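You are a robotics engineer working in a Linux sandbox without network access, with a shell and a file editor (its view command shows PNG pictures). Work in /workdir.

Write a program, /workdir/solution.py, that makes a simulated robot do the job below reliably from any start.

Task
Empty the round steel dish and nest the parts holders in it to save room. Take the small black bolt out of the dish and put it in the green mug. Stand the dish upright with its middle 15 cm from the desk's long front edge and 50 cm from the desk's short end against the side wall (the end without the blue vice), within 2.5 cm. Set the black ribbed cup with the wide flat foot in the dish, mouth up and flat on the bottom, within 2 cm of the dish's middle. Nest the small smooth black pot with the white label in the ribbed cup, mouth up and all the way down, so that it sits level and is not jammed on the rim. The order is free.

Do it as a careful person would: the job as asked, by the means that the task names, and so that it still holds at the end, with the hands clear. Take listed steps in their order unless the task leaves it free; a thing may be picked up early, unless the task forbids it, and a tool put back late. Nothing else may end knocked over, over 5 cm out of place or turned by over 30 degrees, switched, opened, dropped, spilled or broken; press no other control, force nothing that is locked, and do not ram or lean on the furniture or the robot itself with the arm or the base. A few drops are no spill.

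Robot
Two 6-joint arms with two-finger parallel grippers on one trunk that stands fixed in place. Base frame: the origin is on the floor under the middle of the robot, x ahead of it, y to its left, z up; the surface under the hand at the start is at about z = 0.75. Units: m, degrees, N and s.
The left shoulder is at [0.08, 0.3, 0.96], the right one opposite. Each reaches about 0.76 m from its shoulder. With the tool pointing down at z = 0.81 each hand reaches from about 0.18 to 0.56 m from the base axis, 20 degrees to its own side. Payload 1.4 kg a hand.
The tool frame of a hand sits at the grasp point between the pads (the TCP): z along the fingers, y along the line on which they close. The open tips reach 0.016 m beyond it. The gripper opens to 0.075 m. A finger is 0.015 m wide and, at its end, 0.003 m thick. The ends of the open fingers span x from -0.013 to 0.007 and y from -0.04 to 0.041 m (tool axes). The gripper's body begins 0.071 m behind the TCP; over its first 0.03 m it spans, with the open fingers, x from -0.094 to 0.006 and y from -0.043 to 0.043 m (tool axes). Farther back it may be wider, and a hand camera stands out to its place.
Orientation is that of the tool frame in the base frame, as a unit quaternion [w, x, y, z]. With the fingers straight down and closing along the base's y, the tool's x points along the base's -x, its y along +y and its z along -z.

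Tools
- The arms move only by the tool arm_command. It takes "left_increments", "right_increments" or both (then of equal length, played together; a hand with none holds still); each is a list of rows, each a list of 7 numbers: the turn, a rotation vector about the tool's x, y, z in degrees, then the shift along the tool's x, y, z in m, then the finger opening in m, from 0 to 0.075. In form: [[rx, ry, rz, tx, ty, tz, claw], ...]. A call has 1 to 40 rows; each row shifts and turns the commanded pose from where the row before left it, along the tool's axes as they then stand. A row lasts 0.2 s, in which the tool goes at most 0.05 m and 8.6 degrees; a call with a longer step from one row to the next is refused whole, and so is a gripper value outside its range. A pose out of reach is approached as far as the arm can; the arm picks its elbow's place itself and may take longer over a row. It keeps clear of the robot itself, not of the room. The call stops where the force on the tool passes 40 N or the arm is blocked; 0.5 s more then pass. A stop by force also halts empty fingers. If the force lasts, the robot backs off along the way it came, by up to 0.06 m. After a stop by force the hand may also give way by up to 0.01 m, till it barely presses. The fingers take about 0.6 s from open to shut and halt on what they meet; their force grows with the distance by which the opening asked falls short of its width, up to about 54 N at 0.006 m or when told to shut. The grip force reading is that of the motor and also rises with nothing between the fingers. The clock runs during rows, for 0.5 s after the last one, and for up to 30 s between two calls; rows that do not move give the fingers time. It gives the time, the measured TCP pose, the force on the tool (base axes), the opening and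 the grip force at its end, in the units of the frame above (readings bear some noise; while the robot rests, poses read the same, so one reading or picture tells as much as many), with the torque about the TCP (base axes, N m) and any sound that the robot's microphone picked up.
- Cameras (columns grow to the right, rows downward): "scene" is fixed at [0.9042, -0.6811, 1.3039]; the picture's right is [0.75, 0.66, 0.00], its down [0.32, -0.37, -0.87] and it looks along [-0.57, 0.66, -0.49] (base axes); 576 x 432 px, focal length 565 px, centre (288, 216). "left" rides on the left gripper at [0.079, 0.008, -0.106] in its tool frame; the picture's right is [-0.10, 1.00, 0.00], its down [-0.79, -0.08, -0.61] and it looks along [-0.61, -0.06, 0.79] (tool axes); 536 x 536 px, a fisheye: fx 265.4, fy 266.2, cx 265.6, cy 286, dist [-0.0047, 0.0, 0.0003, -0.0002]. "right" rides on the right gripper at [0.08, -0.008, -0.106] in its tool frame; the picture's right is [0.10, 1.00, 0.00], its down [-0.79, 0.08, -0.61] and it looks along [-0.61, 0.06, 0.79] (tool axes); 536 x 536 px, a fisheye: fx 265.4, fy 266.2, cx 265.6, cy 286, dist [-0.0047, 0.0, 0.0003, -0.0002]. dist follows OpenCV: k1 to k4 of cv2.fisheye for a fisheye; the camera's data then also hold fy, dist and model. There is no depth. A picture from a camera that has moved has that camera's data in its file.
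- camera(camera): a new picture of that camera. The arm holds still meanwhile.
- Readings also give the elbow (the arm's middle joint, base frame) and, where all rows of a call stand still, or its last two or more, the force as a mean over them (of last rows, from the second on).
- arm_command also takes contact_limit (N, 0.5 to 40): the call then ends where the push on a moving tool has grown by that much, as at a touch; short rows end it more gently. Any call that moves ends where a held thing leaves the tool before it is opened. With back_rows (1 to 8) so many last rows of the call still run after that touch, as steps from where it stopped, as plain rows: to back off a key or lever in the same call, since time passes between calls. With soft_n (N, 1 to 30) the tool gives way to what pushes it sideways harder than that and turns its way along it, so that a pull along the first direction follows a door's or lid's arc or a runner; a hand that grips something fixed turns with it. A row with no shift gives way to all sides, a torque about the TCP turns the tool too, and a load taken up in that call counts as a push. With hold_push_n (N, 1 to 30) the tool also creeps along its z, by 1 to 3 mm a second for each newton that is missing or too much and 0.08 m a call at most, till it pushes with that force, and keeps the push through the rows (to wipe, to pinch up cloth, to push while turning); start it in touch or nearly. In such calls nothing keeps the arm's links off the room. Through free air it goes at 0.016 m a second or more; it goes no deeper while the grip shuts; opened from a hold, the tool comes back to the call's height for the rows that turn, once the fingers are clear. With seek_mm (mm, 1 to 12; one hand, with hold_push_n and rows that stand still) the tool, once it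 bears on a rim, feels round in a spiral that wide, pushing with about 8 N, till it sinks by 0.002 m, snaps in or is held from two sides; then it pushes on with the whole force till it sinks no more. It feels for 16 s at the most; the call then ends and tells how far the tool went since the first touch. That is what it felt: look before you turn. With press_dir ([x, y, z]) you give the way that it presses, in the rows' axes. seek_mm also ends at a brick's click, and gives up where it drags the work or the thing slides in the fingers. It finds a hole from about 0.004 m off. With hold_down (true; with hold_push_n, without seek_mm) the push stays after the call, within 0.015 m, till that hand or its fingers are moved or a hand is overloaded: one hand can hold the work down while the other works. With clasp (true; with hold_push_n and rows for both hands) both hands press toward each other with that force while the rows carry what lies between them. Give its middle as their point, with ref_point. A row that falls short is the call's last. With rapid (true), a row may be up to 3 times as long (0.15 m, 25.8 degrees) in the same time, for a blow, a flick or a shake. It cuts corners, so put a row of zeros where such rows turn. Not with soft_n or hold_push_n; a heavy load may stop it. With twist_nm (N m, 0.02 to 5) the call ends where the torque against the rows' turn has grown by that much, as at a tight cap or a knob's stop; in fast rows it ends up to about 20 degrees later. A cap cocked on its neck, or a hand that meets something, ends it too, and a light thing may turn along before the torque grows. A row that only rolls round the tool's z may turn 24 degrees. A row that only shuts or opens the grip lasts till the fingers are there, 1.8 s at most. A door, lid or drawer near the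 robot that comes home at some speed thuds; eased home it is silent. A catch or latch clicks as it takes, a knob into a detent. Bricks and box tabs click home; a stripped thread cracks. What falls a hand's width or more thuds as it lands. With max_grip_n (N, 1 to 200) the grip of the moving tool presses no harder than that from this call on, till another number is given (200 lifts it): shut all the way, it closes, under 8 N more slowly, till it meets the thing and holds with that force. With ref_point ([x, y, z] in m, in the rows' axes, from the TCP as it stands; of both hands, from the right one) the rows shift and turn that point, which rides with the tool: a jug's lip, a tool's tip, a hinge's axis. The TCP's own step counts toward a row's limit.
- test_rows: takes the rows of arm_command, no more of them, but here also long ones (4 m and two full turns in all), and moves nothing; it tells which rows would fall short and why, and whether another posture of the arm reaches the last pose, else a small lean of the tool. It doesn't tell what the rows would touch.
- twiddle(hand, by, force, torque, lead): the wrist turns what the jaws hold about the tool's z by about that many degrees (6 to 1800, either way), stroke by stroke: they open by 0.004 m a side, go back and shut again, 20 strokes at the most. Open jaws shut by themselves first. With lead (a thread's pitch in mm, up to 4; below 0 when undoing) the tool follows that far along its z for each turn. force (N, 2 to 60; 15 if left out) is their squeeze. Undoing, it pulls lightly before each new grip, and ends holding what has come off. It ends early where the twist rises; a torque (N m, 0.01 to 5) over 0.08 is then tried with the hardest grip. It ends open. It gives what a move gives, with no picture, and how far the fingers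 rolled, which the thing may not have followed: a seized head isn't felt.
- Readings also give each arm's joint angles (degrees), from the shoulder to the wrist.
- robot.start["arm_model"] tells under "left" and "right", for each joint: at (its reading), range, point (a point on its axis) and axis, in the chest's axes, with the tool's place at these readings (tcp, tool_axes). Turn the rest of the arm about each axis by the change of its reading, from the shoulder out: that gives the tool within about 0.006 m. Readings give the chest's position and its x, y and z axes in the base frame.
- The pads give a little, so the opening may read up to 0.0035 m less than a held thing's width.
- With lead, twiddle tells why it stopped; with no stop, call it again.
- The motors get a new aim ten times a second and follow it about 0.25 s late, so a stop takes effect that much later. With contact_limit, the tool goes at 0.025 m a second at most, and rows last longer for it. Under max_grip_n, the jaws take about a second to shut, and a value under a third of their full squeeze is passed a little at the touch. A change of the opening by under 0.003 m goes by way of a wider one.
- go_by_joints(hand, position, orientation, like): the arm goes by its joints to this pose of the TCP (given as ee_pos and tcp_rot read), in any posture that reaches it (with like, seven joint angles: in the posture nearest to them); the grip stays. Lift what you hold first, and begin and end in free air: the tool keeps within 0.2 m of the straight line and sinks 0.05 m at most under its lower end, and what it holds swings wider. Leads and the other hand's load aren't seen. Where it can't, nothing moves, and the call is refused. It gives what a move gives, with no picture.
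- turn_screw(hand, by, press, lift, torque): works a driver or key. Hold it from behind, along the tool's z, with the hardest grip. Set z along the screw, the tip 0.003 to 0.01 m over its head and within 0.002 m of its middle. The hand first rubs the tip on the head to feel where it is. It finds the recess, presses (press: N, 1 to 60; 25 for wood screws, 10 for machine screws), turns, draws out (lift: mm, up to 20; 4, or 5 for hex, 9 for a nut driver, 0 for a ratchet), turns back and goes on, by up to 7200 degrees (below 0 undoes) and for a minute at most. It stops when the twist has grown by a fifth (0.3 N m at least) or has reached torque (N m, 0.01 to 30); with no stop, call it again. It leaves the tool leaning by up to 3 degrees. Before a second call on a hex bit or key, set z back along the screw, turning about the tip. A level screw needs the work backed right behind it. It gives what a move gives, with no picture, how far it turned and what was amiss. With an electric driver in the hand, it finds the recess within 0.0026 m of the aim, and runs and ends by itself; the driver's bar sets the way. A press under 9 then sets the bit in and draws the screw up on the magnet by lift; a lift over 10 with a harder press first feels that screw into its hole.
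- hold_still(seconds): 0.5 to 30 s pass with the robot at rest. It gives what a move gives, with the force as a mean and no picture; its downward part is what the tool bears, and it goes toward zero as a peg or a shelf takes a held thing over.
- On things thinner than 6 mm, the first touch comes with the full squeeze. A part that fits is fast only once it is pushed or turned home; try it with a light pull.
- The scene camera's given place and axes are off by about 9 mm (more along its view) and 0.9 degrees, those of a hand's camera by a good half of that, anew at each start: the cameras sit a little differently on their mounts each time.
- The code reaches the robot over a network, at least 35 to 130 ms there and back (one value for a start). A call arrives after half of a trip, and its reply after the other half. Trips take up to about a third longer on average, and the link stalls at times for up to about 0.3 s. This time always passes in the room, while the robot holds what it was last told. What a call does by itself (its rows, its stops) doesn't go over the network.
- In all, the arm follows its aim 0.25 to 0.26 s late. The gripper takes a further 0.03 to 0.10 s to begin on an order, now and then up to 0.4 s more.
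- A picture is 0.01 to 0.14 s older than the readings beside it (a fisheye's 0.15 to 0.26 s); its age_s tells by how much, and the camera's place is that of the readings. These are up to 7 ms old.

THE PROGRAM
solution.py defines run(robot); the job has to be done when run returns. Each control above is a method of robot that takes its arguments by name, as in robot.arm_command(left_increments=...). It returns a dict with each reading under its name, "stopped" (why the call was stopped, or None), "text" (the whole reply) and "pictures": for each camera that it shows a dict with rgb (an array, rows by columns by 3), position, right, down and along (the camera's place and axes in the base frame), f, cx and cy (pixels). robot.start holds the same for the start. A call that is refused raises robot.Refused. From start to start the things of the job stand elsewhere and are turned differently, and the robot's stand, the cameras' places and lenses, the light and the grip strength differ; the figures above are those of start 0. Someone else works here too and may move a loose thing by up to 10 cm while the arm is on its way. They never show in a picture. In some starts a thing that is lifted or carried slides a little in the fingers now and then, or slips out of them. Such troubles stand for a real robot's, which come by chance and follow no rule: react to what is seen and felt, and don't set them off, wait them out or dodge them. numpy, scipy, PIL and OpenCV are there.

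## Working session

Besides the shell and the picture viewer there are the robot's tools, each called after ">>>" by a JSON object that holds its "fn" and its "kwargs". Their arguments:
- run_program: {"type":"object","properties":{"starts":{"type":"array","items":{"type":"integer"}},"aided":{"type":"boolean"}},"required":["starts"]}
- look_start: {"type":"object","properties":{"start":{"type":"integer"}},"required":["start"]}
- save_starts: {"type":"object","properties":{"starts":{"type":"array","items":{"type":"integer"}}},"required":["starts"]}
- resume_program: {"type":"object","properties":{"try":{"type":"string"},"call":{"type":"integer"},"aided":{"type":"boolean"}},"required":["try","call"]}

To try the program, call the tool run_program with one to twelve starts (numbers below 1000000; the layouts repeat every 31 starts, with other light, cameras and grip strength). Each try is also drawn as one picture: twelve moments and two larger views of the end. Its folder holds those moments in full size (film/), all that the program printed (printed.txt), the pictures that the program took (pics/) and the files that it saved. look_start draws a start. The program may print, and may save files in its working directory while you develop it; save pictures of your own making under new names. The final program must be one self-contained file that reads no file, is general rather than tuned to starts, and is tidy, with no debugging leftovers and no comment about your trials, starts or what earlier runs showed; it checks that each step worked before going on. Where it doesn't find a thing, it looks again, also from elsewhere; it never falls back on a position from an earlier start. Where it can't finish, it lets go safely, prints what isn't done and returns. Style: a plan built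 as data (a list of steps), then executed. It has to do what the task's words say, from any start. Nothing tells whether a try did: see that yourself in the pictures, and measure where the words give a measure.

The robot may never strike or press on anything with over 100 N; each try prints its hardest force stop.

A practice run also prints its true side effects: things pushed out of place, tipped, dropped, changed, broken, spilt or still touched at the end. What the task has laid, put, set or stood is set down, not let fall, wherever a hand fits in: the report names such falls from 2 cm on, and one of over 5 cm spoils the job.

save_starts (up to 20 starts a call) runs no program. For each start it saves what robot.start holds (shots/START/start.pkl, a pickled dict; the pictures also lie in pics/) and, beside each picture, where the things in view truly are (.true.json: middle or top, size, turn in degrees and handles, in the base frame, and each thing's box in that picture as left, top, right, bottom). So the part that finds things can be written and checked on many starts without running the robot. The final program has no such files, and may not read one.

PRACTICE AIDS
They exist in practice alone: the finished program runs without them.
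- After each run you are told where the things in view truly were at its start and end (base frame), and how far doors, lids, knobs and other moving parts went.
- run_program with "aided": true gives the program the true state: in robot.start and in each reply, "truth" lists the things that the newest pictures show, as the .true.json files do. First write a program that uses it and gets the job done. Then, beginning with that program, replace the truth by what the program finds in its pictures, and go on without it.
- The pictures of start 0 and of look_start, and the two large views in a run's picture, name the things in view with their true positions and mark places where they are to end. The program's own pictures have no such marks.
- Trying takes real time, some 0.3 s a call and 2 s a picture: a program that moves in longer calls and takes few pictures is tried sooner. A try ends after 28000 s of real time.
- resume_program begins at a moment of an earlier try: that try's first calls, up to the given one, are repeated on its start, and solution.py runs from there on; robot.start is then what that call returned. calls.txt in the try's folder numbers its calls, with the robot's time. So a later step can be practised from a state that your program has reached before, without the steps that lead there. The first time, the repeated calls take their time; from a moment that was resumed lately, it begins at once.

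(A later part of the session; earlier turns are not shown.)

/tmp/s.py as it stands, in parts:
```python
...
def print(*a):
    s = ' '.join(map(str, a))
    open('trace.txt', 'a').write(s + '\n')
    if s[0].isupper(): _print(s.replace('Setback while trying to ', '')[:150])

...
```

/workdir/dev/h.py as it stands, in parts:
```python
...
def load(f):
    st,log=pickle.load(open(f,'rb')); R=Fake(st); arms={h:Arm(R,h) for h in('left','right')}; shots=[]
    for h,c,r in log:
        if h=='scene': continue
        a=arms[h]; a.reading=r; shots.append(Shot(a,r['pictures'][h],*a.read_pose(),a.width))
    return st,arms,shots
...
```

```bash
cd /workdir && cat solution.py | sed -n 800,1140p
```

```text
                view.hide_round(name, self.things[name])
        around, reach, least = (self.floor(holder), SHAPES[holder].radius - 0.013, 17) if holder else (near, 0.1, 36)
        contrast, middle, yaw = view.find_bolt(around + UP * 0.0035, reach)
        if self.within(middle, "bolt", 0.008):
            least *= 0.6
        if contrast > least and middle @ self.inward > self.front:
            self.things["bolt"], self.bolt_yaw = middle - UP * 0.0035, yaw
            return True
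        return False

    def locate(self, views):
        """Notes anew where the things are that these overviews show."""
        seen = [(view, self.sightings(view, ROUND, anywhere=True)) for view in views]
        for name in ROUND:
            found = [(feet[name], trust(view, feet[name])) for view, feet in seen if name in feet]
            if found:
                self.note(name, consensus(found, name), 0.025)

    def note(self, name, foot, beyond=0.0):
        """Takes a thing's new place if it is that far from the old one. What lay in the thing has gone with it."""
        shift = foot - self.things[name]
        if apart(shift, 0) >= beyond:
            if apart(shift, 0) > 0.02:
                for other in self.contents(name):
                    self.things[other] = self.things[other] + shift
            self.things[name] = foot

    def within(self, point, name, radius):
        return name in self.things and apart(point, self.things[name]) < radius

    def holder_at(self, name, point):
        """The innermost thing that this one would lie in at that point, or None."""
        return next((other for other in HOLDERS[name] if self.within(point, other, SHAPES[other].radius - 0.008)), None)

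    def holder_of(self, name):
        return self.holder_at(name, self.things[name]) if name in self.things else None

    def contents(self, name):
        return [other for other, foot in self.things.items()
                if name in HOLDERS[other] and self.within(foot, name, SHAPES[name].radius - 0.008)]

    def floor(self, name):
        return self.things[name] + UP * FLOORS[name]

    def support(self, name, point):
        """The height of what a thing would stand on at this point."""
        holder = self.holder_at(name, point)
        return self.floor(holder)[2] if holder else DESK

    def gap(self, points, but=()):
        """How far points are from the robot's shelf and from the things on the desk."""
        gaps = [np.maximum(SHELF[0] - points, points - SHELF[1]).max(-1)]
        for name in set(self.things) & set(ROUND) - set(but):
            foot, shape = self.things[name], SHAPES[name]
            radius, height = apart(points, foot), points[..., 2] - foot[2]
            aside = radius - shape.radius
            if name == "dish":
                aside = np.maximum(aside, 0.052 + 0.45 * height - radius)
            gaps.append(np.maximum(aside, height - shape.height))
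            if name == "mug":
                handle = foot + 0.058 * heading(10 * gaussian_filter1d(self.handle_votes, 0.8, mode="wrap").argmax())
                gaps.append(np.maximum(apart(points, handle) - 0.022, height - 0.087))
        return np.min(gaps, 0)

    def clutter_gap(self, points):
        """How far points are from the back of the desk, where other low things lie about."""
        return np.maximum(self.front + 0.27 - points @ self.inward, points[..., 2] - DESK - 0.04)

    def free_places(self, name):
        """The places on the desk's front strip where a thing can stand well clear of the others and of the dish's spot."""
        radius = radius_of(name)
        depths, stretch = np.arange(radius + 0.02, 0.26 - radius, 0.03) - FROM_FRONT, np.arange(-0.45, 0.36, 0.03)
        places = (self.spot + depths[:, None, None] * self.inward + stretch[:, None] * self.along).reshape(-1, 3)
        free = self.gap(places + UP * 0.02, [name, *self.contents(name)]) > radius + 0.03
        if name != "dish":
            for dish in (self.spot, self.things["dish"]):
                free &= apart(places, dish) > radius + SHAPES["dish"].radius + 0.03
        return places[free]

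    def in_the_way(self):
        """The things that stand where the dish is to go."""
        return [name for name in ("cup", "pot") if self.within(self.spot, name, 0.107) and not self.holder_of(name)]

    def pose_cost(self, arm, tips, stances, opening, but, rise):
        """How awkward these poses are, from which the hand must also rise; infinite where they will not do."""
        axes = axes_of(stances.reshape(-1, 3))
        tips = np.broadcast_to(tips, stances.shape).reshape(-1, 3)
        strain = np.maximum(arm.strain(tips, axes), arm.strain(tips + UP * rise, axes))
        cost, easy = np.full(len(tips), np.inf), strain < 1
        points = tips[easy, None] + hand_points(opening) @ axes[easy].transpose(0, 2, 1)
        gap = np.minimum(self.gap(points, but), self.end - 0.015 - points @ self.along).min(1, initial=1)
        clutter = self.clutter_gap(points).min(1, initial=1)
        crowding = np.where(gap > 0.004, 4 * np.clip(1 - gap / 0.025, 0, 1) ** 2, np.inf)
        cost[easy] = 3 * strain[easy] ** 2 + crowding + (clutter < 0)
        for other, tip, stance in self.mishaps:
            likeness = np.exp(-((wrap(stances.reshape(-1, 3) - stance) / (25, 12, 25)) ** 2).sum(1))
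            cost += (other.side == arm.side) * (apart(tips, tip) < 0.06) * likeness
        return cost.reshape(stances.shape[:-1])

    def route(self, arm, tip, stance):
        """Waypoints round the arm's base to a pose, as low as the things on the way allow."""
        ends = np.array([arm.tip, tip]) - arm.base
        stances = np.array([arm.stance, stance])
        stances[:, 0] = bearing(ends) + wrap(stances[:, 0] - bearing(ends))
        count = int(max(apart(*ends) / 0.02, np.ptp(stances, axis=0).max() / 7)) + 2
        radii, angles, heights = np.linspace(*np.c_[apart(ends, 0), bearing(ends), ends[:, 2]], count).T
        tips = arm.base + radii[:, None] * heading(angles) + heights[:, None] * UP
        stances = np.linspace(*stances, count)
        body, but = hand_points(arm.opening), []
        if arm.load:
            body, but = np.vstack([body, arm.load_points()]), [arm.load.name, *arm.load.contents]
        body = body @ axes_of(stances).transpose(0, 2, 1)
        for _ in range(40):
            points = tips[:, None] + body
            gap = np.min([self.gap(points, but), self.clutter_gap(points) + 0.01, points[..., 2] - DESK], 0)
            tips[gap.min(1) < 0.016, 2] += 0.005
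        z = maximum_filter1d(tips[:, 2], 3)
        tips[:, 2] = np.minimum(np.maximum.accumulate(z), np.maximum.accumulate(z[::-1])[::-1])
        return list(zip(tips, stances))


Move = namedtuple("Move", "cost arm pick place target")
YAWS = np.arange(-180, 180, 10)
TILTS = {"bolt": (np.arange(0, 40, 5), np.arange(-20, 21, 5)), "dish": (np.arange(0, 45, 5), (-DISH_SLANT, DISH_SLANT)),
         "cup": (np.arange(0, 55, 5), (0,)), "pot": (np.arange(0, 45, 5), (0,))}  # the leans and cants to take a thing with
HOVER = 0.085


def stance_grid(yaws, leans, cants):
    """Stances as a table: a row for each yaw, a column for each tilt."""
    return box_corners(yaws, leans, cants).reshape(len(yaws), -1, 3)


def grip_offset(name, stance):
    """Where the fingertips hold a thing, from its foot."""
    yaw, lean, cant = np.moveaxis(np.asarray(stance), -1, 0)
    if name == "dish":
        return UP * 0.019 - 0.0635 * heading(yaw + 90 * np.sign(cant)) - 0.004 * heading(yaw)
    if name == "bolt":
        return -0.003 * heading(yaw)
    return UP * (0.012 if name == "cup" else 0.025) - (0.006 - 0.0001 * lean[..., None]) * heading(yaw)


def way_out(name, stance):
    """The way by which the open fingers leave a thing, for each unit of height: they follow the dish's slanting wall."""
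    return UP - (name == "dish") * 0.25 * heading(stance[0] + 90 * np.sign(stance[2]))


def dip_offset(stance):
    """Where the fingertips are, from the mug's foot, when the shut fingers fill its mouth."""
    return UP * SHAPES["mug"].height - axes_of(stance) @ [-0.018, 0, -0.039] * [1, 1, 0] - UP * 0.052


def grip_cost(bench, arm, name, foot, stances):
    but = [name, *bench.contents(name), *(other for other in ("cup", "pot") if bench.within(foot, other, 0.03))]
    return bench.pose_cost(arm, foot + grip_offset(name, stances), stances, SPREAD[name], but, HOVER)


def pick_cost(bench, arm, name, stances):
    yaw, lean, cant = np.moveaxis(stances, -1, 0)
    cost = grip_cost(bench, arm, name, bench.things[name], stances)
    if name != "bolt":
        return cost + ((lean - 15) / 25) ** 2
    askew = wrap(2 * (yaw - bench.bolt_yaw)) / 2
    return cost + np.where(abs(askew) < 35, (askew / 22) ** 2, np.inf) + (lean / 25) ** 2 + (cant / 14) ** 2


def best_dip(bench, arm):
    """The cost and the stance of a hand's easiest way into the mug."""
    mug, dips = bench.things["mug"], box_corners(YAWS, np.arange(10, 35, 5), np.arange(-10, 11, 5))
    cost = bench.pose_cost(arm, mug + dip_offset(dips), dips, 0.005, ["mug"], HOVER)
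    cost += ((dips[:, 1] - 20) / 10) ** 2 + (dips[:, 2] / 5) ** 2 + abs(wrap(dips[:, 0] - bearing(mug - arm.base))) / 150
    return cost.min(), dips[cost.argmin()]


def direct_move(bench, arms, name, target):
    """The easiest way for one hand to take a thing, unless it holds it, and to bring it to a place; or None."""
    moves = []
    for arm in [arm for arm in arms if arm.load] or arms:
        if arm.load:
            picks, pick = arm.load.stance[None, None], np.zeros((1, 1))
        else:
            picks = stance_grid(YAWS, *TILTS[name])
            pick = pick_cost(bench, arm, name, picks)
        if bench.holder_at(name, target) == "mug":
            cost, dip = best_dip(bench, arm)
            moves.append(Move(pick.min() + cost, arm, picks.reshape(-1, 3)[pick.argmin()], dip, target))
            continue
        places = picks[0] * [0, 1, 1] + YAWS[:, None, None] * [1, 0, 0]
        before = wrap(picks[:, :1, 0] - bearing(bench.things[name] - arm.base))
        after = wrap(YAWS - bearing(target - arm.base))
        rolling = abs(before - after) / 120 + (abs(before) + abs(after)) / 300
        total = pick[:, None] + grip_cost(bench, arm, name, target, places) + rolling[..., None]
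        i, j, tilt = np.unravel_index(total.argmin(), total.shape)
        moves.append(Move(total[i, j, tilt], arm, picks[i, tilt], places[j, tilt], target))
    move = min(moves, key=lambda move: move.cost)
    return move if np.isfinite(move.cost) else None


def move_aside(bench, arms, name, onward=None):
    """A short and easy move of a thing to a free place; if asked, to one from which an empty hand can take it onward."""
    empty = [copy(arm) for arm in arms]
    for arm in empty:
        arm.load = None
    later, moves = copy(bench), []
    ends = [bench.things[name]] + ([] if onward is None else [onward])
    for place in sorted(bench.free_places(name), key=lambda place: sum(apart(place, end) ** 2 for end in ends)):
        later.things = {**bench.things, name: place}
        if (first := direct_move(bench, arms, name, place)) and (onward is None or direct_move(later, empty, name, onward)):
            moves.append(first)
        if len(moves) == 4:
            break
    if not moves:
        raise Setback(f"no hand can move the {name} from where it is")
    return min(moves, key=lambda move: move.cost)


def best_view(bench, arms, point, heights, slants):
    """An arm, a fingertip place and a stance from which the camera sees a point; the first height and slant are best."""
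    stances, views = box_corners(YAWS, np.arange(-10, 31, 10), (0,)), []
    for arm, (i, height), (j, slant) in product(arms, enumerate(heights), enumerate(slants)):
        eyes = point + height * (UP - np.tan(np.radians(slant)) * heading(stances[:, 0]))
        tips = eyes - axes_of(stances) @ (arm.camera_place - TIP)
        cost = bench.pose_cost(arm, tips, stances, arm.opening, [], 0) + ((stances[:, 1] + 25 - slant) / 30) ** 2 + i / 2 + j
        cost += abs(wrap(stances[:, 0] - bearing(point - arm.base))) / 80 + 0.7 * (apart(arm.tip, point) > 0.15)
        views.append((cost.min(), arm, tips[cost.argmin()], stances[cost.argmin()]))
    cost, *view = min(views, key=lambda view: view[0])
    return view if np.isfinite(cost) else None


# Fingertip places and yaws from which the hands see the desk, and at which they wait out of each other's way.
LOOKOUTS = {"left": [(0.29, 0.14, 1.00, -35), (0.27, 0.25, 1.01, 10), (0.26, 0.22, 1.01, -10)],
            "right": [(0.29, -0.15, 1.00, 35), (0.27, -0.44, 1.00, -50), (0.31, -0.33, 1.00, -10), (0.26, -0.27, 1.01, 10)]}
RESTS = {"left": (0.28, 0.33, 0.99, -20), "right": (0.28, -0.35, 0.99, 20)}
# How the lookouts are shifted from one round of looking to the next.
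LOOKOUT_SHIFTS = [(0, 0, 0, 0), (0.035, -0.04, -0.02, 15), (0.02, -0.03, -0.035, -15)]
# The heights and the slants from which the camera looks into the mug, and at things in the open.
VIEWS = {"mug": ((0.235, 0.21), (0, 6, 12)), "open": ((0.2, 0.17), (20, 30, 40))}


class Job:
    def __init__(self, robot):
        self.arms = [Arm(robot, "left"), Arm(robot, "right")]
        self.bench = Bench()
        self.busy = None  # the arm that is out over the desk
        self.rounds, self.survey_shots = 0, []
        self.bolt_hint = None  # where the bolt is likely to be while it is out of sight
        self.unsure = set()  # the things that have slipped out or gone unseen, and have not been set down well since
        self.askew = False  # whether the pot has been seen tilted since it was last let go
        self.inspected = False

    # Moving and looking

    def travel(self, arm, tip, stance):
        if self.busy not in (arm, None):
            self.park(self.busy)
        self.busy, self.inspected = arm, False
        path = self.bench.route(arm, tip, stance)
        if path[0][0][2] > arm.tip[2] + 0.005:
            arm.creep(*path[0], step=0.02)
        arm.go(path[1:])
        arm.settle(tip, stance)

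    def visit(self, arm, station):
        *tip, yaw = station
        self.travel(arm, np.array(tip), (yaw, 0, 0))

    def park(self, arm):
        """Brings a hand to its rest, or to its last lookout if the wall may be too near for that."""
        bench, rest = self.bench, RESTS[arm.side]
        self.visit(arm, rest if self.end_found() and bench.end - bench.along @ rest[:3] > 0.2 else LOOKOUTS[arm.side][-1])
        if arm.opening < OPEN and not arm.load:
            arm.grip(OPEN)
        self.busy = None

    def draw_back(self):
        for arm in sorted(self.arms, key=lambda arm: arm is not self.busy):
            self.park(arm)

    def look_round(self):
        """Pictures from all lookouts."""
        shift, shots = LOOKOUT_SHIFTS[self.rounds % len(LOOKOUT_SHIFTS)], []
        self.rounds += 1
        for arm in self.arms:
            for lookout in np.add(LOOKOUTS[arm.side], shift):
                self.visit(arm, lookout)
                shots.append(arm.snap())
        return shots

    def look(self, arm, *wanted):
        """Takes a picture and notes where the wanted things are, and any other that has been moved. Returns what it saw."""
        bench, view = self.bench, View(arm.snap())
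        held = [name for hand in self.arms if hand.load for name in (hand.load.name, *hand.load.contents)]
        if arm.load:
            self.gauge(arm, view)
            tip, axes = arm.pose()
            view.hide(tip + arm.load_points() @ axes.T)
        seen = set()
        for name, foot in bench.sightings(view, [name for name in ROUND if name not in held]).items():
            if np.linalg.norm(foot - view.place) < 0.48:
                bench.note(name, foot, 0 if name in wanted else 0.01 + 0.08 * apart(foot, view.place))
                seen.add(name)
        if "pot" in wanted and (foot := view.fit_askew("pot", bench.things["pot"])) is not None:
            bench.note("pot", foot)
            seen.add("pot")
            self.askew = True
        if "bolt" in wanted and bench.find_bolt(view, bench.things.get("bolt", self.bolt_hint)):
            seen.add("bolt")
        return seen

    def sight(self, arm, *names):
        """Sees these things from close by, if need be from higher up.

        Failing that, the waiting hand looks whether one has been moved.
        """
        before, missing = dict(self.bench.things), set(names) - self.look(arm, *names)
        if missing:
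            arm.creep(arm.tip + UP * 0.035, arm.stance, step=0.02)
            missing -= self.look(arm, *missing)
        if "bolt" in missing:
            self.lose_bolt(self.bench.things["bolt"])
            raise Setback("the bolt was not seen from close by")
        for name in missing:
            self.look(next(other for other in self.arms if other is not arm))
            if not self.bench.within(before[name], name, 0.02):
                raise Moved(f"the {name} is not where it was")
            raise Setback(f"the {name} was not seen from close by")

    def gauge(self, arm, view):
        """Notes where a held cup or pot sits in the fingers."""
        if arm.load.name in ("cup", "pot"):
            (tip, axes), foot = arm.pose(), arm.load_foot()
            fits = [fit for name in (NESTS if arm.load.contents else [arm.load.name])
                    for fit in view.find_round(name, foot, 0.015, lambda *_: foot[2])
                    if np.linalg.norm(fit.foot - foot) < 0.02]
            if fits:
                foot = max(fits, key=merit).foot
                arm.load = arm.load._replace(foot=(foot - tip) @ axes)
            if arm.load.name == "pot" and view.fit_askew("pot", foot) is not None:
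                self.askew = True
```

```bash
cd /workdir && cat solution.py | sed -n 1140,1480p
```

```text
    def approach(self, arm, name, offset, stance, heights):
        """Brings the fingertips down over a point that lies at an offset from a thing, with a look at each height."""
        bench = self.bench
        for height, go, leeway in zip(heights, (self.travel, Arm.creep), (0.025, 0.015)):
            aim = bench.things[name]
            go(arm, aim + offset + UP * height, stance)
            self.sight(arm, name)
            if not bench.within(aim, name, leeway):
                raise Moved(f"the {name} is not where it was")

    # Taking and setting down

    def take(self, arm, name, stance):
        bench = self.bench
        offset, way = grip_offset(name, stance), way_out(name, stance)
        if arm.opening != SPREAD[name]:
            arm.grip(SPREAD[name])
        self.approach(arm, name, offset + 0.035 * (way - UP), stance, (HOVER, 0.038))
        tip = bench.things[name] + offset
        if name == "bolt":
            if abs(wrap(2 * (stance[0] - bench.bolt_yaw))) > 90:
                raise Moved("the bolt has turned")
            arm.touch_down(tip, stance)
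            arm.grip(0.012)
            arm.touch_down(tip, stance, ease=0.4)
        elif not arm.creep(tip, stance, way=way) and arm.tip[2] > tip[2] + 0.005:
            raise Setback(f"the fingers landed on something before they were round the {name}")
        arm.grip(0.0)
        tip, axes = arm.pose()
        foot = bench.things[name] + (tip - offset - bench.things[name]) * [1, 1, 0]
        arm.load = Load(name, (foot - tip) @ axes, hull_of(name) @ axes, bench.contents(name), stance)
        if not arm.holds or arm.width > WIDTHS[name][1]:
            self.release(arm)
            raise Setback(f"the fingers did not get hold of the {name}")
        self.lift(arm, 0.018, stance)
        if name in ("cup", "pot"):
            self.look(arm)

    def lift(self, arm, height, stance):
        """Raises a hand. If it holds the pot in the cup, the cup gets time to slide off before it can fall far."""
        tip = arm.tip
        if arm.load and arm.load.name == "pot" and np.linalg.norm(arm.load_foot() - self.bench.floor("cup")) < 0.018:
            arm.creep(tip + UP * 0.0055, stance, step=0.005)
            arm.wait(20)
        if arm.tip[2] < tip[2] + height:
            arm.creep(tip + UP * height, stance)

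    def release(self, arm):
        """Opens the fingers and draws them up clear of the thing."""
        name, stance = arm.load.name, arm.stance
        self.bench.note(name, arm.load_foot())
        self.unsure -= {name, *arm.load.contents}
        self.askew &= name != "pot"
        arm.load = None
        arm.grip(SPREAD[name])
        tip, way = arm.tip, way_out(name, stance)
        arm.creep(tip + 0.03 * way, stance, way=way)
        arm.creep(tip + 0.03 * way + UP * 0.03, stance, step=0.02)

    def aim_into(self, arm, holder, stance):
        """Holds the load over a holder and looks. Returns where the fingertips will be once it stands in there."""
        self.approach(arm, holder, UP * FLOORS[holder] - axes_of(stance) @ arm.load.foot, stance, (0.05,))
        return self.bench.floor(holder) - axes_of(stance) @ arm.load.foot

    def set_down(self, arm, holder, target, stance):
        name = arm.load.name
        if holder == "cup":
            self.nest(arm, stance)
            self.seat(arm, stance)
        else:
            if holder:
                # The more the hand leans, the farther outward it pushes what it sets down.
                tip = self.aim_into(arm, holder, stance) - 0.0002 * stance[1] * heading(bearing(target - arm.base))
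            else:
                tip = target - axes_of(stance) @ arm.load.foot
                self.travel(arm, tip + UP * 0.025, stance)
            if not arm.touch_down(tip, stance) or arm.tip[2] > tip[2] + 0.018:
                raise Setback(f"the {name} did not come to stand where it should")
        self.release(arm)
        self.confirm(arm, name, [other for other in HOLDERS[name] if self.bench.within(target, other, 0.03)])

    def nest(self, arm, stance):
        """Lowers the pot into the cup. If it catches on the rim, it is wiggled, and then aimed anew a little to one side."""
        for nudge in [0 * UP, *0.0015 * heading(stance[0] + np.array([180, 0, 90, -90]))]:
            tip = self.aim_into(arm, "cup", stance) + nudge
            if self.askew:
                raise Moved("the pot hangs askew in the fingers")
            arm.creep(tip + UP * 0.026, stance, step=0.006, press=0.011)
            for _ in range(4):
                arm.creep(tip - UP * 0.012, stance, step=0.004, press=0.011)
                if arm.tip[2] < tip[2] + 0.01:
                    return
                arm.rock(3, 2)
                tip[:2] = arm.tip[:2]
            arm.creep(tip + UP * 0.03, stance, step=0.004)
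        raise Setback("the pot did not go down into the cup")

    def seat(self, arm, stance):
        """Rocks the pot down to the cup's floor, till it is seen there or felt to be well below where it was bound.

        At some turns the two bind too hard for that; the pot is then lifted, turned a little and lowered again.
        """
        twist, heights = np.copysign(13, wrap(bearing(arm.tip - arm.base) - stance[0])), []
        for _ in range(5):
            if heights:
                foot = arm.load_foot()
                self.lift(arm, 0.004, stance)
                stance, twist = stance + [twist, 0, 0], -twist
                tip = foot - axes_of(stance) @ arm.load.foot
                arm.go([(tip + UP * (arm.tip[2] - tip[2]), stance)], sense=1)
                arm.creep(tip - UP * 0.02, stance, step=0.004, press=0.011)
                if arm.tip[2] > tip[2] + 0.009:
                    self.nest(arm, stance)
            for _ in range(2):
                arm.rock(6, 5)
                heights.append(arm.tip[2])
                if View(arm.snap()).shows_seated(arm.load_foot()) or heights[-1] < max(heights) - 0.004:
                    return
        print("The pot is in the cup, but could not be seen to reach its floor.")

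    def confirm(self, arm, name, holders):
        """Sees a thing stand upright where it was set down, and what holds it; if need be from another place."""
        self.unsure.add(name)
        if (missing := {name, *holders} - self.look(arm, name, *holders)) and not self.askew:
            if view := best_view(self.bench, [arm], self.bench.things[name], *VIEWS["open"]):
                self.travel(*view)
            self.sight(arm, *missing)
        if name == "pot" and self.askew:
            raise Moved("the pot sits askew")
        self.unsure.discard(name)

    def drop_in_mug(self, arm, stance):
        """Reaches into the mug as far as the fingers fit, and lets go of the bolt."""
        bench, offset = self.bench, dip_offset(stance)
        self.approach(arm, "mug", offset, stance, (HOVER, 0.068))
        tip = bench.things["mug"] + offset
        if arm.creep(tip + UP * 0.016, stance):
            arm.creep(tip, stance, step=0.005, press=0.008)
        if arm.tip[2] > tip[2] + 0.01:
            raise Setback("the fingers did not get down into the mug")
        arm.load = None
        self.unsure.discard("bolt")
        self.lose_bolt(bench.floor("mug"))
        arm.grip(0.011, rows=3)
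        arm.grip(0.0)
        arm.creep(tip + UP * 0.03, stance, step=0.007)
        arm.creep(tip + UP * HOVER, stance, step=0.02)
        self.look(arm, "mug")

    def lose_bolt(self, hint):
        self.bench.things.pop("bolt", None)
        self.bolt_hint = hint

    def play(self, name, move):
        holder = self.bench.holder_at(name, move.target)
        if not move.arm.load:
            self.take(move.arm, name, move.pick)
        if name == "dish":
            move = move._replace(target=move.target + self.bench.meet_halfway())
        if holder and not self.bench.within(move.target, holder, 0.025):
            raise Moved(f"the {holder} is not where it was")
        if holder == "mug":
            self.drop_in_mug(move.arm, move.place)
        else:
            self.set_down(move.arm, holder, move.target, move.place)

    def free_hands(self, but=None):
        """Sets whatever a hand holds down at a free place."""
        for arm in self.arms:
            if arm.load and arm.load.name != but:
                self.play(arm.load.name, move_aside(self.bench, self.arms, arm.load.name))

    # The plan's steps and their checks

    def survey(self):
        self.survey_shots += self.look_round()
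        self.bench.read_survey(self.survey_shots)
        self.bolt_hint = self.bench.floor("dish")
        self.draw_back()

    def surveyed(self):
        return self.bolt_hint is not None

    def find_end(self):
        """Turns the hands so that the desk's end shows beside their fingers."""
        shift, views = LOOKOUT_SHIFTS[self.rounds % len(LOOKOUT_SHIFTS)], []
        for arm, aside in product(self.arms, (-62, 62)):
            tip = np.add(LOOKOUTS[arm.side][0], shift)[:3]
            stance = np.array([bearing(self.bench.likely_end() - tip) + aside + shift[3], 0, 0])
            if arm.strain(tip, axes_of(stance)) < 1:
                self.travel(arm, tip, stance)
                views.append(View(arm.snap()))
        self.bench.read_end(views, 0)
        if not self.end_found():
            raise Setback("the desk's end at the wall was not seen")
        self.draw_back()

    def end_found(self):
        return np.isfinite(self.bench.end)

    def find_bolt(self):
        """Looks into the dish, into the mug and over the desk; first, and twice, where the bolt is likeliest to be."""
        bench, hint = self.bench, self.bolt_hint
        left_in_mug = bench.holder_at("bolt", hint) == "mug" and "bolt" not in self.unsure
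        desk = hint * [1, 1, 0] + UP * DESK + np.vstack([circle(0.05, count=3), circle(0.16, count=4)])
        places = [bench.floor("dish"), bench.floor("mug")]
        places += [place for place in desk if not (left_in_mug or bench.holder_at("bolt", place))]
        places.sort(key=lambda place: apart(place, hint))
        for place in [places[0], *places]:
            holder = bench.holder_at("bolt", place)
            if view := best_view(bench, self.arms, place, *VIEWS["mug" if holder == "mug" else "open"]):
                self.travel(*view)
                self.bolt_hint = place
                if "bolt" in self.look(view[0], "bolt", holder):
                    return
                bench.mishaps.append(view)
        self.bolt_hint = hint
        if not left_in_mug:
            raise Setback("the bolt was not seen")
        print("The bolt was let go inside the mug, but does not show in it.")
        bench.things["bolt"] = bench.floor("mug")

    def bolt_found(self):
        return "bolt" in self.bench.things

    def clear_spot(self):
        name = self.bench.in_the_way()[0]
        self.free_hands(but=name)
        self.play(name, move_aside(self.bench, self.arms, name))

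    def spot_clear(self):
        return not self.bench.in_the_way() or self.placed("dish")

    def target(self, name):
        return self.bench.spot if name == "dish" else self.bench.floor(HOLDERS[name][0])

    def bring(self, name):
        """Carries a thing to where it belongs.

        It goes to a free place first if no one hand reaches both places, or if it has to be stood level again.
        """
        bench, target = self.bench, self.target(name)
        self.free_hands(but=name)
        move = None if name == "pot" and self.askew else direct_move(bench, self.arms, name, target)
        self.play(name, move or move_aside(bench, self.arms, name, target))

    def placed(self, name):
        held = {arm.load.name for arm in self.arms if arm.load}
        if name in held | self.unsure - {"bolt"} or name == "pot" and self.askew:
            return False
        in_use = name == "dish" and (held or self.bench.contents("dish"))
        return self.bench.within(self.target(name), name, 0.02 if in_use else LEEWAY[name])

    def inspect(self):
        for arm in self.arms:
            self.visit(arm, LOOKOUTS[arm.side][-1])
            self.look(arm)
        self.inspected = True

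    def is_inspected(self):
        return self.inspected

    def recover(self):
        """After a setback: draws back, sets down what is still held, and looks where everything is."""
        if not self.surveyed():
            return
        if arm := self.busy:
            self.bench.mishaps.append((arm, arm.tip, arm.stance))
        self.let_go()
        self.bench.locate([View(shot) for shot in self.look_round()])

    def let_go(self):
        bench, arm = self.bench, self.busy
        if arm is None:
            return
        if arm.load and not arm.holds:
            name, foot, arm.load = arm.load.name, arm.load_foot(), None
            foot[2] = bench.support(name, foot)
            self.unsure.add(name)
            if name == "bolt":
                self.lose_bolt(foot)
            else:
                bench.note(name, foot)
        if arm.tip[2] < DESK + 0.16:
            self.lift(arm, max(0.03, DESK + 0.06 - arm.tip[2]), arm.stance)
        self.free_hands()


LEEWAY = {"bolt": 0.032, "dish": 0.012, "cup": 0.014, "pot": 0.006}  # how far from its target a thing may be seen
TRIES = 8

# A step is taken, with its arguments, while its check fails, provided that the steps it needs are done.
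Step = namedtuple("Step", "key text action check arguments needs")
PLAN = [
    Step("survey", "survey the desk", Job.survey, Job.surveyed, (), ()),
    Step("end", "see where the desk ends", Job.find_end, Job.end_found, (), ("survey",)),
    Step("find", "see where the bolt is", Job.find_bolt, Job.bolt_found, (), ("end",)),
    Step("bolt", "put the bolt in the mug", Job.bring, Job.placed, ("bolt",), ("find",)),
    Step("clear", "clear the dish's spot", Job.clear_spot, Job.spot_clear, (), ("bolt",)),
    Step("dish", "stand the dish on its spot", Job.bring, Job.placed, ("dish",), ("clear",)),
    Step("cup", "set the ribbed cup in the dish", Job.bring, Job.placed, ("cup",), ("dish",)),
    Step("pot", "nest the pot in the cup", Job.bring, Job.placed, ("pot",), ("cup",)),
    Step("inspect", "draw back and look over the result", Job.inspect, Job.is_inspected, (), ("survey",)),
]


def steps_done(job):
    done = set()
    for step in PLAN:
        if done.issuperset(step.needs) and step.check(job, *step.arguments):
            done.add(step.key)
    return done


def attempt(job, what, action, *arguments):
    """Runs an action; returns the trouble that it met, if any."""
    try:
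        action(job, *arguments)
    except Exception as trouble:
        print(f"Setback while trying to {what}: {trouble}")
        return trouble
    return None


def run(robot):
    job, tries = Job(robot), Counter()
    while True:
        done = steps_done(job)
        due = [step for step in PLAN if step.key not in done and done.issuperset(step.needs) and tries[step] < TRIES]
        if not due:
            break
        step = due[0]
        tries[step] += 1
        trouble = attempt(job, step.text, step.action, *step.arguments)
        if trouble and not isinstance(trouble, Moved):
            attempt(job, "recover", Job.recover)
    attempt(job, "let go", Job.let_go)
    attempt(job, "draw back", Job.draw_back)
    print("\n".join(f"Not done: {step.text}" for step in PLAN if step.key not in done) or "All done.")
```

```bash
cd /workdir && ls runs/040_start79/pics | head -60; cat runs/040_start79/pics/$(ls runs/040_start79/pics | grep json | head -5 | tail -1); head -c 1500 runs/040_start79/calls.txt; cat dev/pics.py
```

```text
000_left.json
000_left.png
000_right.json
000_right.png
000_scene.json
000_scene.png
004_left.json
004_left.png
008_left.json
008_left.png
011_left.json
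011_left.png
018_right.json
018_right.png
022_right.json
022_right.png
025_right.json
025_right.png
029_right.json
029_right.png
038_right.json
038_right.png
044_right.json
044_right.png
054_right.json
054_right.png
080_right.json
080_right.png
085_right.json
085_right.png
110_right.json
110_right.png
115_right.json
115_right.png
127_left.json
127_left.png
136_left.json
136_left.png
169_left.json
169_left.png
176_left.json
176_left.png
183_left.json
183_left.png
215_left.json
215_left.png
220_left.json
220_left.png
229_left.json
229_left.png
242_left.json
242_left.png
247_left.json
247_left.png
271_left.json
271_left.png
275_left.json
275_left.png
284_left.json
284_left.png
{"position": [0.1988, 0.2423, 1.1301], "right": [-0.0611, 0.998, 0.0104], "down": [0.7958, 0.0425, 0.6041], "along": [0.6025, 0.0452, -0.7969], "f": 265.4, "cx": 265.6, "cy": 286.0, "fy": 266.2, "dist": [-0.0047, 0.0, 0.0003, -0.0002], "model": "fisheye", "age_s": 0.223}1 1.6 s arm_command
2 2.4 s arm_command
3 3.7 s hold_still
4 3.7 s camera
5 5.7 s arm_command
6 7.0 s hold_still
7 7.0 s camera
8 8.2 s arm_command
9 9.5 s hold_still
10 9.5 s camera
11 10.3 s arm_command
12 11.1 s arm_command
13 11.9 s arm_command
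14 14.5 s arm_command
15 15.7 s hold_still
16 15.8 s camera
17 19.4 s arm_command
18 20.7 s hold_still
19 20.7 s camera
20 22.6 s arm_command
21 23.9 s hold_still
22 23.9 s camera
23 25.3 s arm_command
24 26.6 s hold_still
25 26.7 s camera
26 41.8 s arm_command
27 42.6 s arm_command
28 44.5 s arm_command
29 48.9 s arm_command
30 49.6 s arm_command
31 50.9 s hold_still
32 51.0 s camera
33 56.5 s arm_command
34 58.8 s arm_command
35 59.5 s arm_command
36 60.8 s hold_still
37 60.9 s camera
38 63.3 s arm_command
39 64.1 s arm_command
40 64.8 s arm_command
41 65.6 s arm_command
42 66.4 s arm_command
43 67.2 s arm_command
44 68.4 s hold_still
45 68.5 s camera
46 70.8 s arm_command
47 71.5 s arm_command
48 72.3 s arm_command
49 73.1 s arm_command
50 73.9 s arm_command
51 74.6 s arm_command
52 75.4 s arm_command
53 76.2 s arm_command
54 77.0 s arm_command
55 78.1 s arm_command
56 78.9 s arm_command
57 79.7 s arm_command
58 80.9 s arm_command
59 81.6 s arm_command
60 82.4 s arm_command
61 83.2 s arm_command
62 84.0 s arm_command
63 84.8 s arm_command
64 87.8 s arm_command
65 88.5 s arm_command
66 89.8 s hold_still
67 89.9 s camera
68 93.8 s arm_command
69 94.6 s arm_command
70 95.8 s hold_still
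71 95.9 s camera
72 99.8 s arm_command
73 100.from h import *
st,log=pickle.load(open(sys.argv[1]+'/log.pkl','rb'))
print('; '.join(f"{i}{h[0]} {'/'.join(r['where'].split('/')[-4:-1])}{'+'+r['load'][0] if r['load'] else ''}" for i,(h,c,r) in enumerate(log) if 'look_round' not in r['where'] and (len(sys.argv)<3 or int(sys.argv[2])<=i<int(sys.argv[3]))))
```

```bash
cd /workdir && cat > dev/mugs.py <<'EOF'
import sys,glob,json,os,cv2,numpy as np
tiles=[]
for d in sys.argv[2:]:
    best=None
    for f in sorted(glob.glob(d+'/pics/*.png'),key=lambda f:int(os.path.basename(f).split('_')[0])):
        if 'scene' in f or os.path.basename(f).startswith('000'): continue
        c=json.load(open(f[:-4]+'.json')); im=cv2.imread(f); b,g,r=np.moveaxis(cv2.GaussianBlur(im,(0,0),1).astype(float),2,0)
        m=(150*(g-np.maximum(r,b))/(g+15)>14)&(g>25)
        n,l,s,cen=cv2.connectedComponentsWithStats(cv2.dilate(m.astype(np.uint8),np.ones((15,15))))
        if n<2: continue
        k=1+s[1:,4].argmax()
        if s[k,4]<2500: continue
        u,v=s[k,0]+s[k,2]/2,s[k,1]+s[k,3]/2
        x,y=(u-c['cx'])/c['f'],(v-c['cy'])/c['fy'];a=np.hypot(x,y)
        ray=np.sin(a)*(x*np.array(c['right'])+y*np.array(c['down']))/a+np.cos(a)*np.array(c['along'])
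        ang=np.degrees(np.arccos(-ray[2]))
        z=c['position'][2]
        if 0.94<z<1.03 and ang<24:
            sc=ang
            if best is None or sc<best[0]+6: best=(sc,f,u,v,im)
    t=np.zeros((320,320,3),np.uint8)
    if best:
        _,f,u,v,im=best
        t=cv2.resize(cv2.getRectSubPix(im,(170,170),(u,v)),(320,320),interpolation=cv2.INTER_CUBIC)
        t=(255*(t/255)**0.7).astype(np.uint8)
        cv2.putText(t,os.path.basename(f)[:-4],(5,310),0,0.5,(0,0,255),1)
    cv2.putText(t,d.split('/')[-1],(5,18),0,0.6,(0,0,255),2)
    tiles.append(t)
while len(tiles)%4: tiles.append(tiles[0]*0)
cv2.imwrite(sys.argv[1],np.vstack([np.hstack(tiles[i:i+4]) for i in range(0,len(tiles),4)]))
EOF
python3 dev/mugs.py /tmp/mugs040.png runs/040_start*; cat runs/040_start*/printed.txt | sort | uniq -c
```

```text
     12 All done.
      4 Setback while trying to set the ribbed cup in the dish: the cup is not where it was
```

View /tmp/mugs040.png

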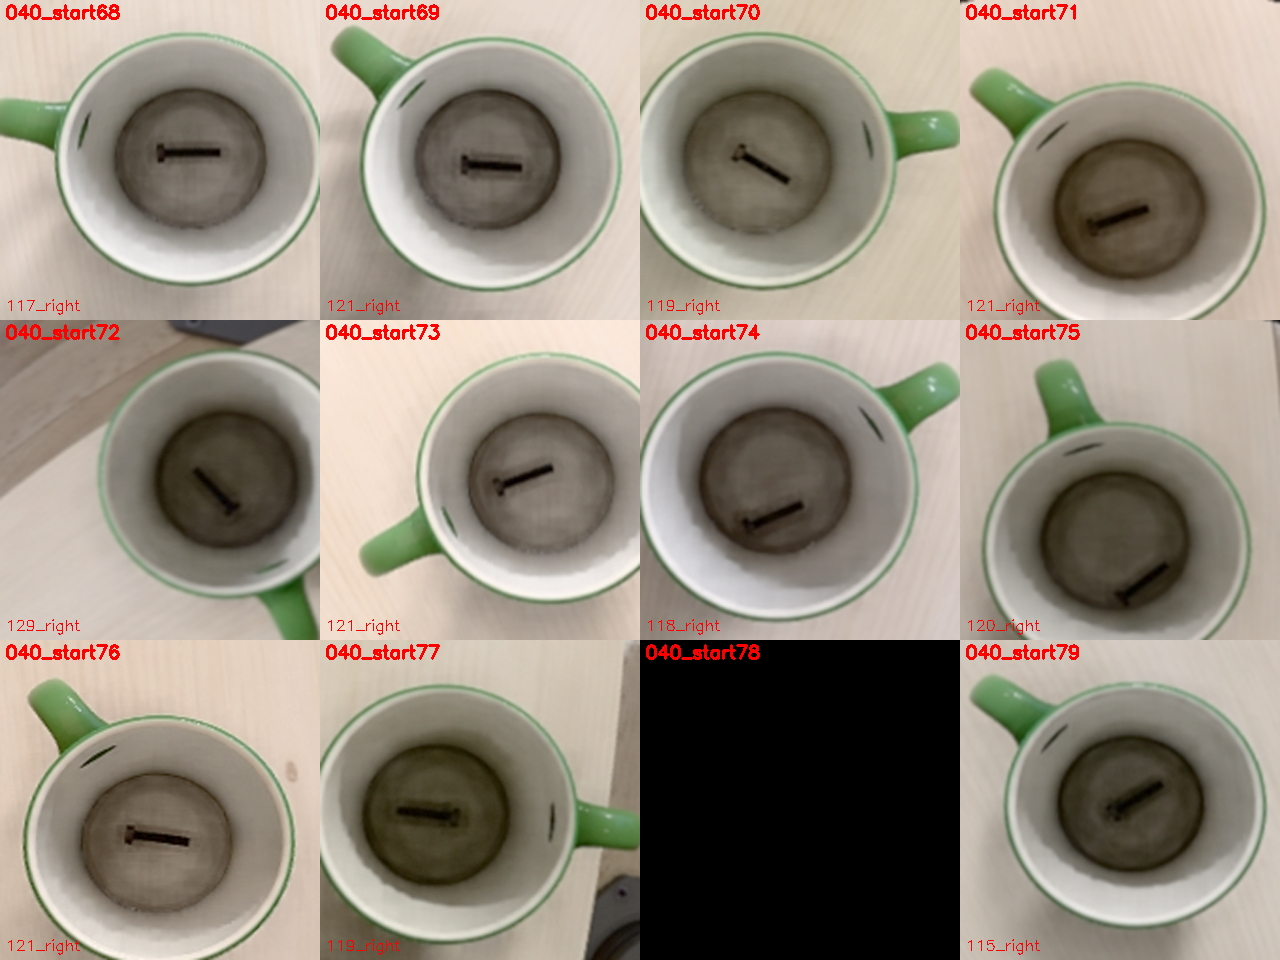

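```bash
cd /workdir && ls runs/040_start78/pics/*.png | xargs -n1 basename | tr '\n' ' '; python3 - <<'EOF'
import glob,os,cv2,numpy as np
fs=[f for f in sorted(glob.glob('/workdir/runs/040_start78/pics/*.png')) if 100<=int(os.path.basename(f)[:3])<=135]
print(fs)
cv2.imwrite('/tmp/m78.png',np.hstack([cv2.imread(f) for f in fs[:3]]))
EOF
```

```text
000_left.png 000_right.png 000_scene.png 003_left.png 007_left.png 010_left.png 017_right.png 021_right.png 024_right.png 028_right.png 038_right.png 044_right.png 054_right.png 084_right.png 089_right.png 115_right.png 119_right.png 131_left.png 139_left.png 176_left.png 182_left.png 192_left.png 204_left.png 207_left.png 230_left.png 233_left.png 244_left.png 256_left.png 261_left.png 281_left.png 291_left.png 296_left.png 301_right.png ['/workdir/runs/040_start78/pics/115_right.png', '/workdir/runs/040_start78/pics/119_right.png', '/workdir/runs/040_start78/pics/131_left.png']
```

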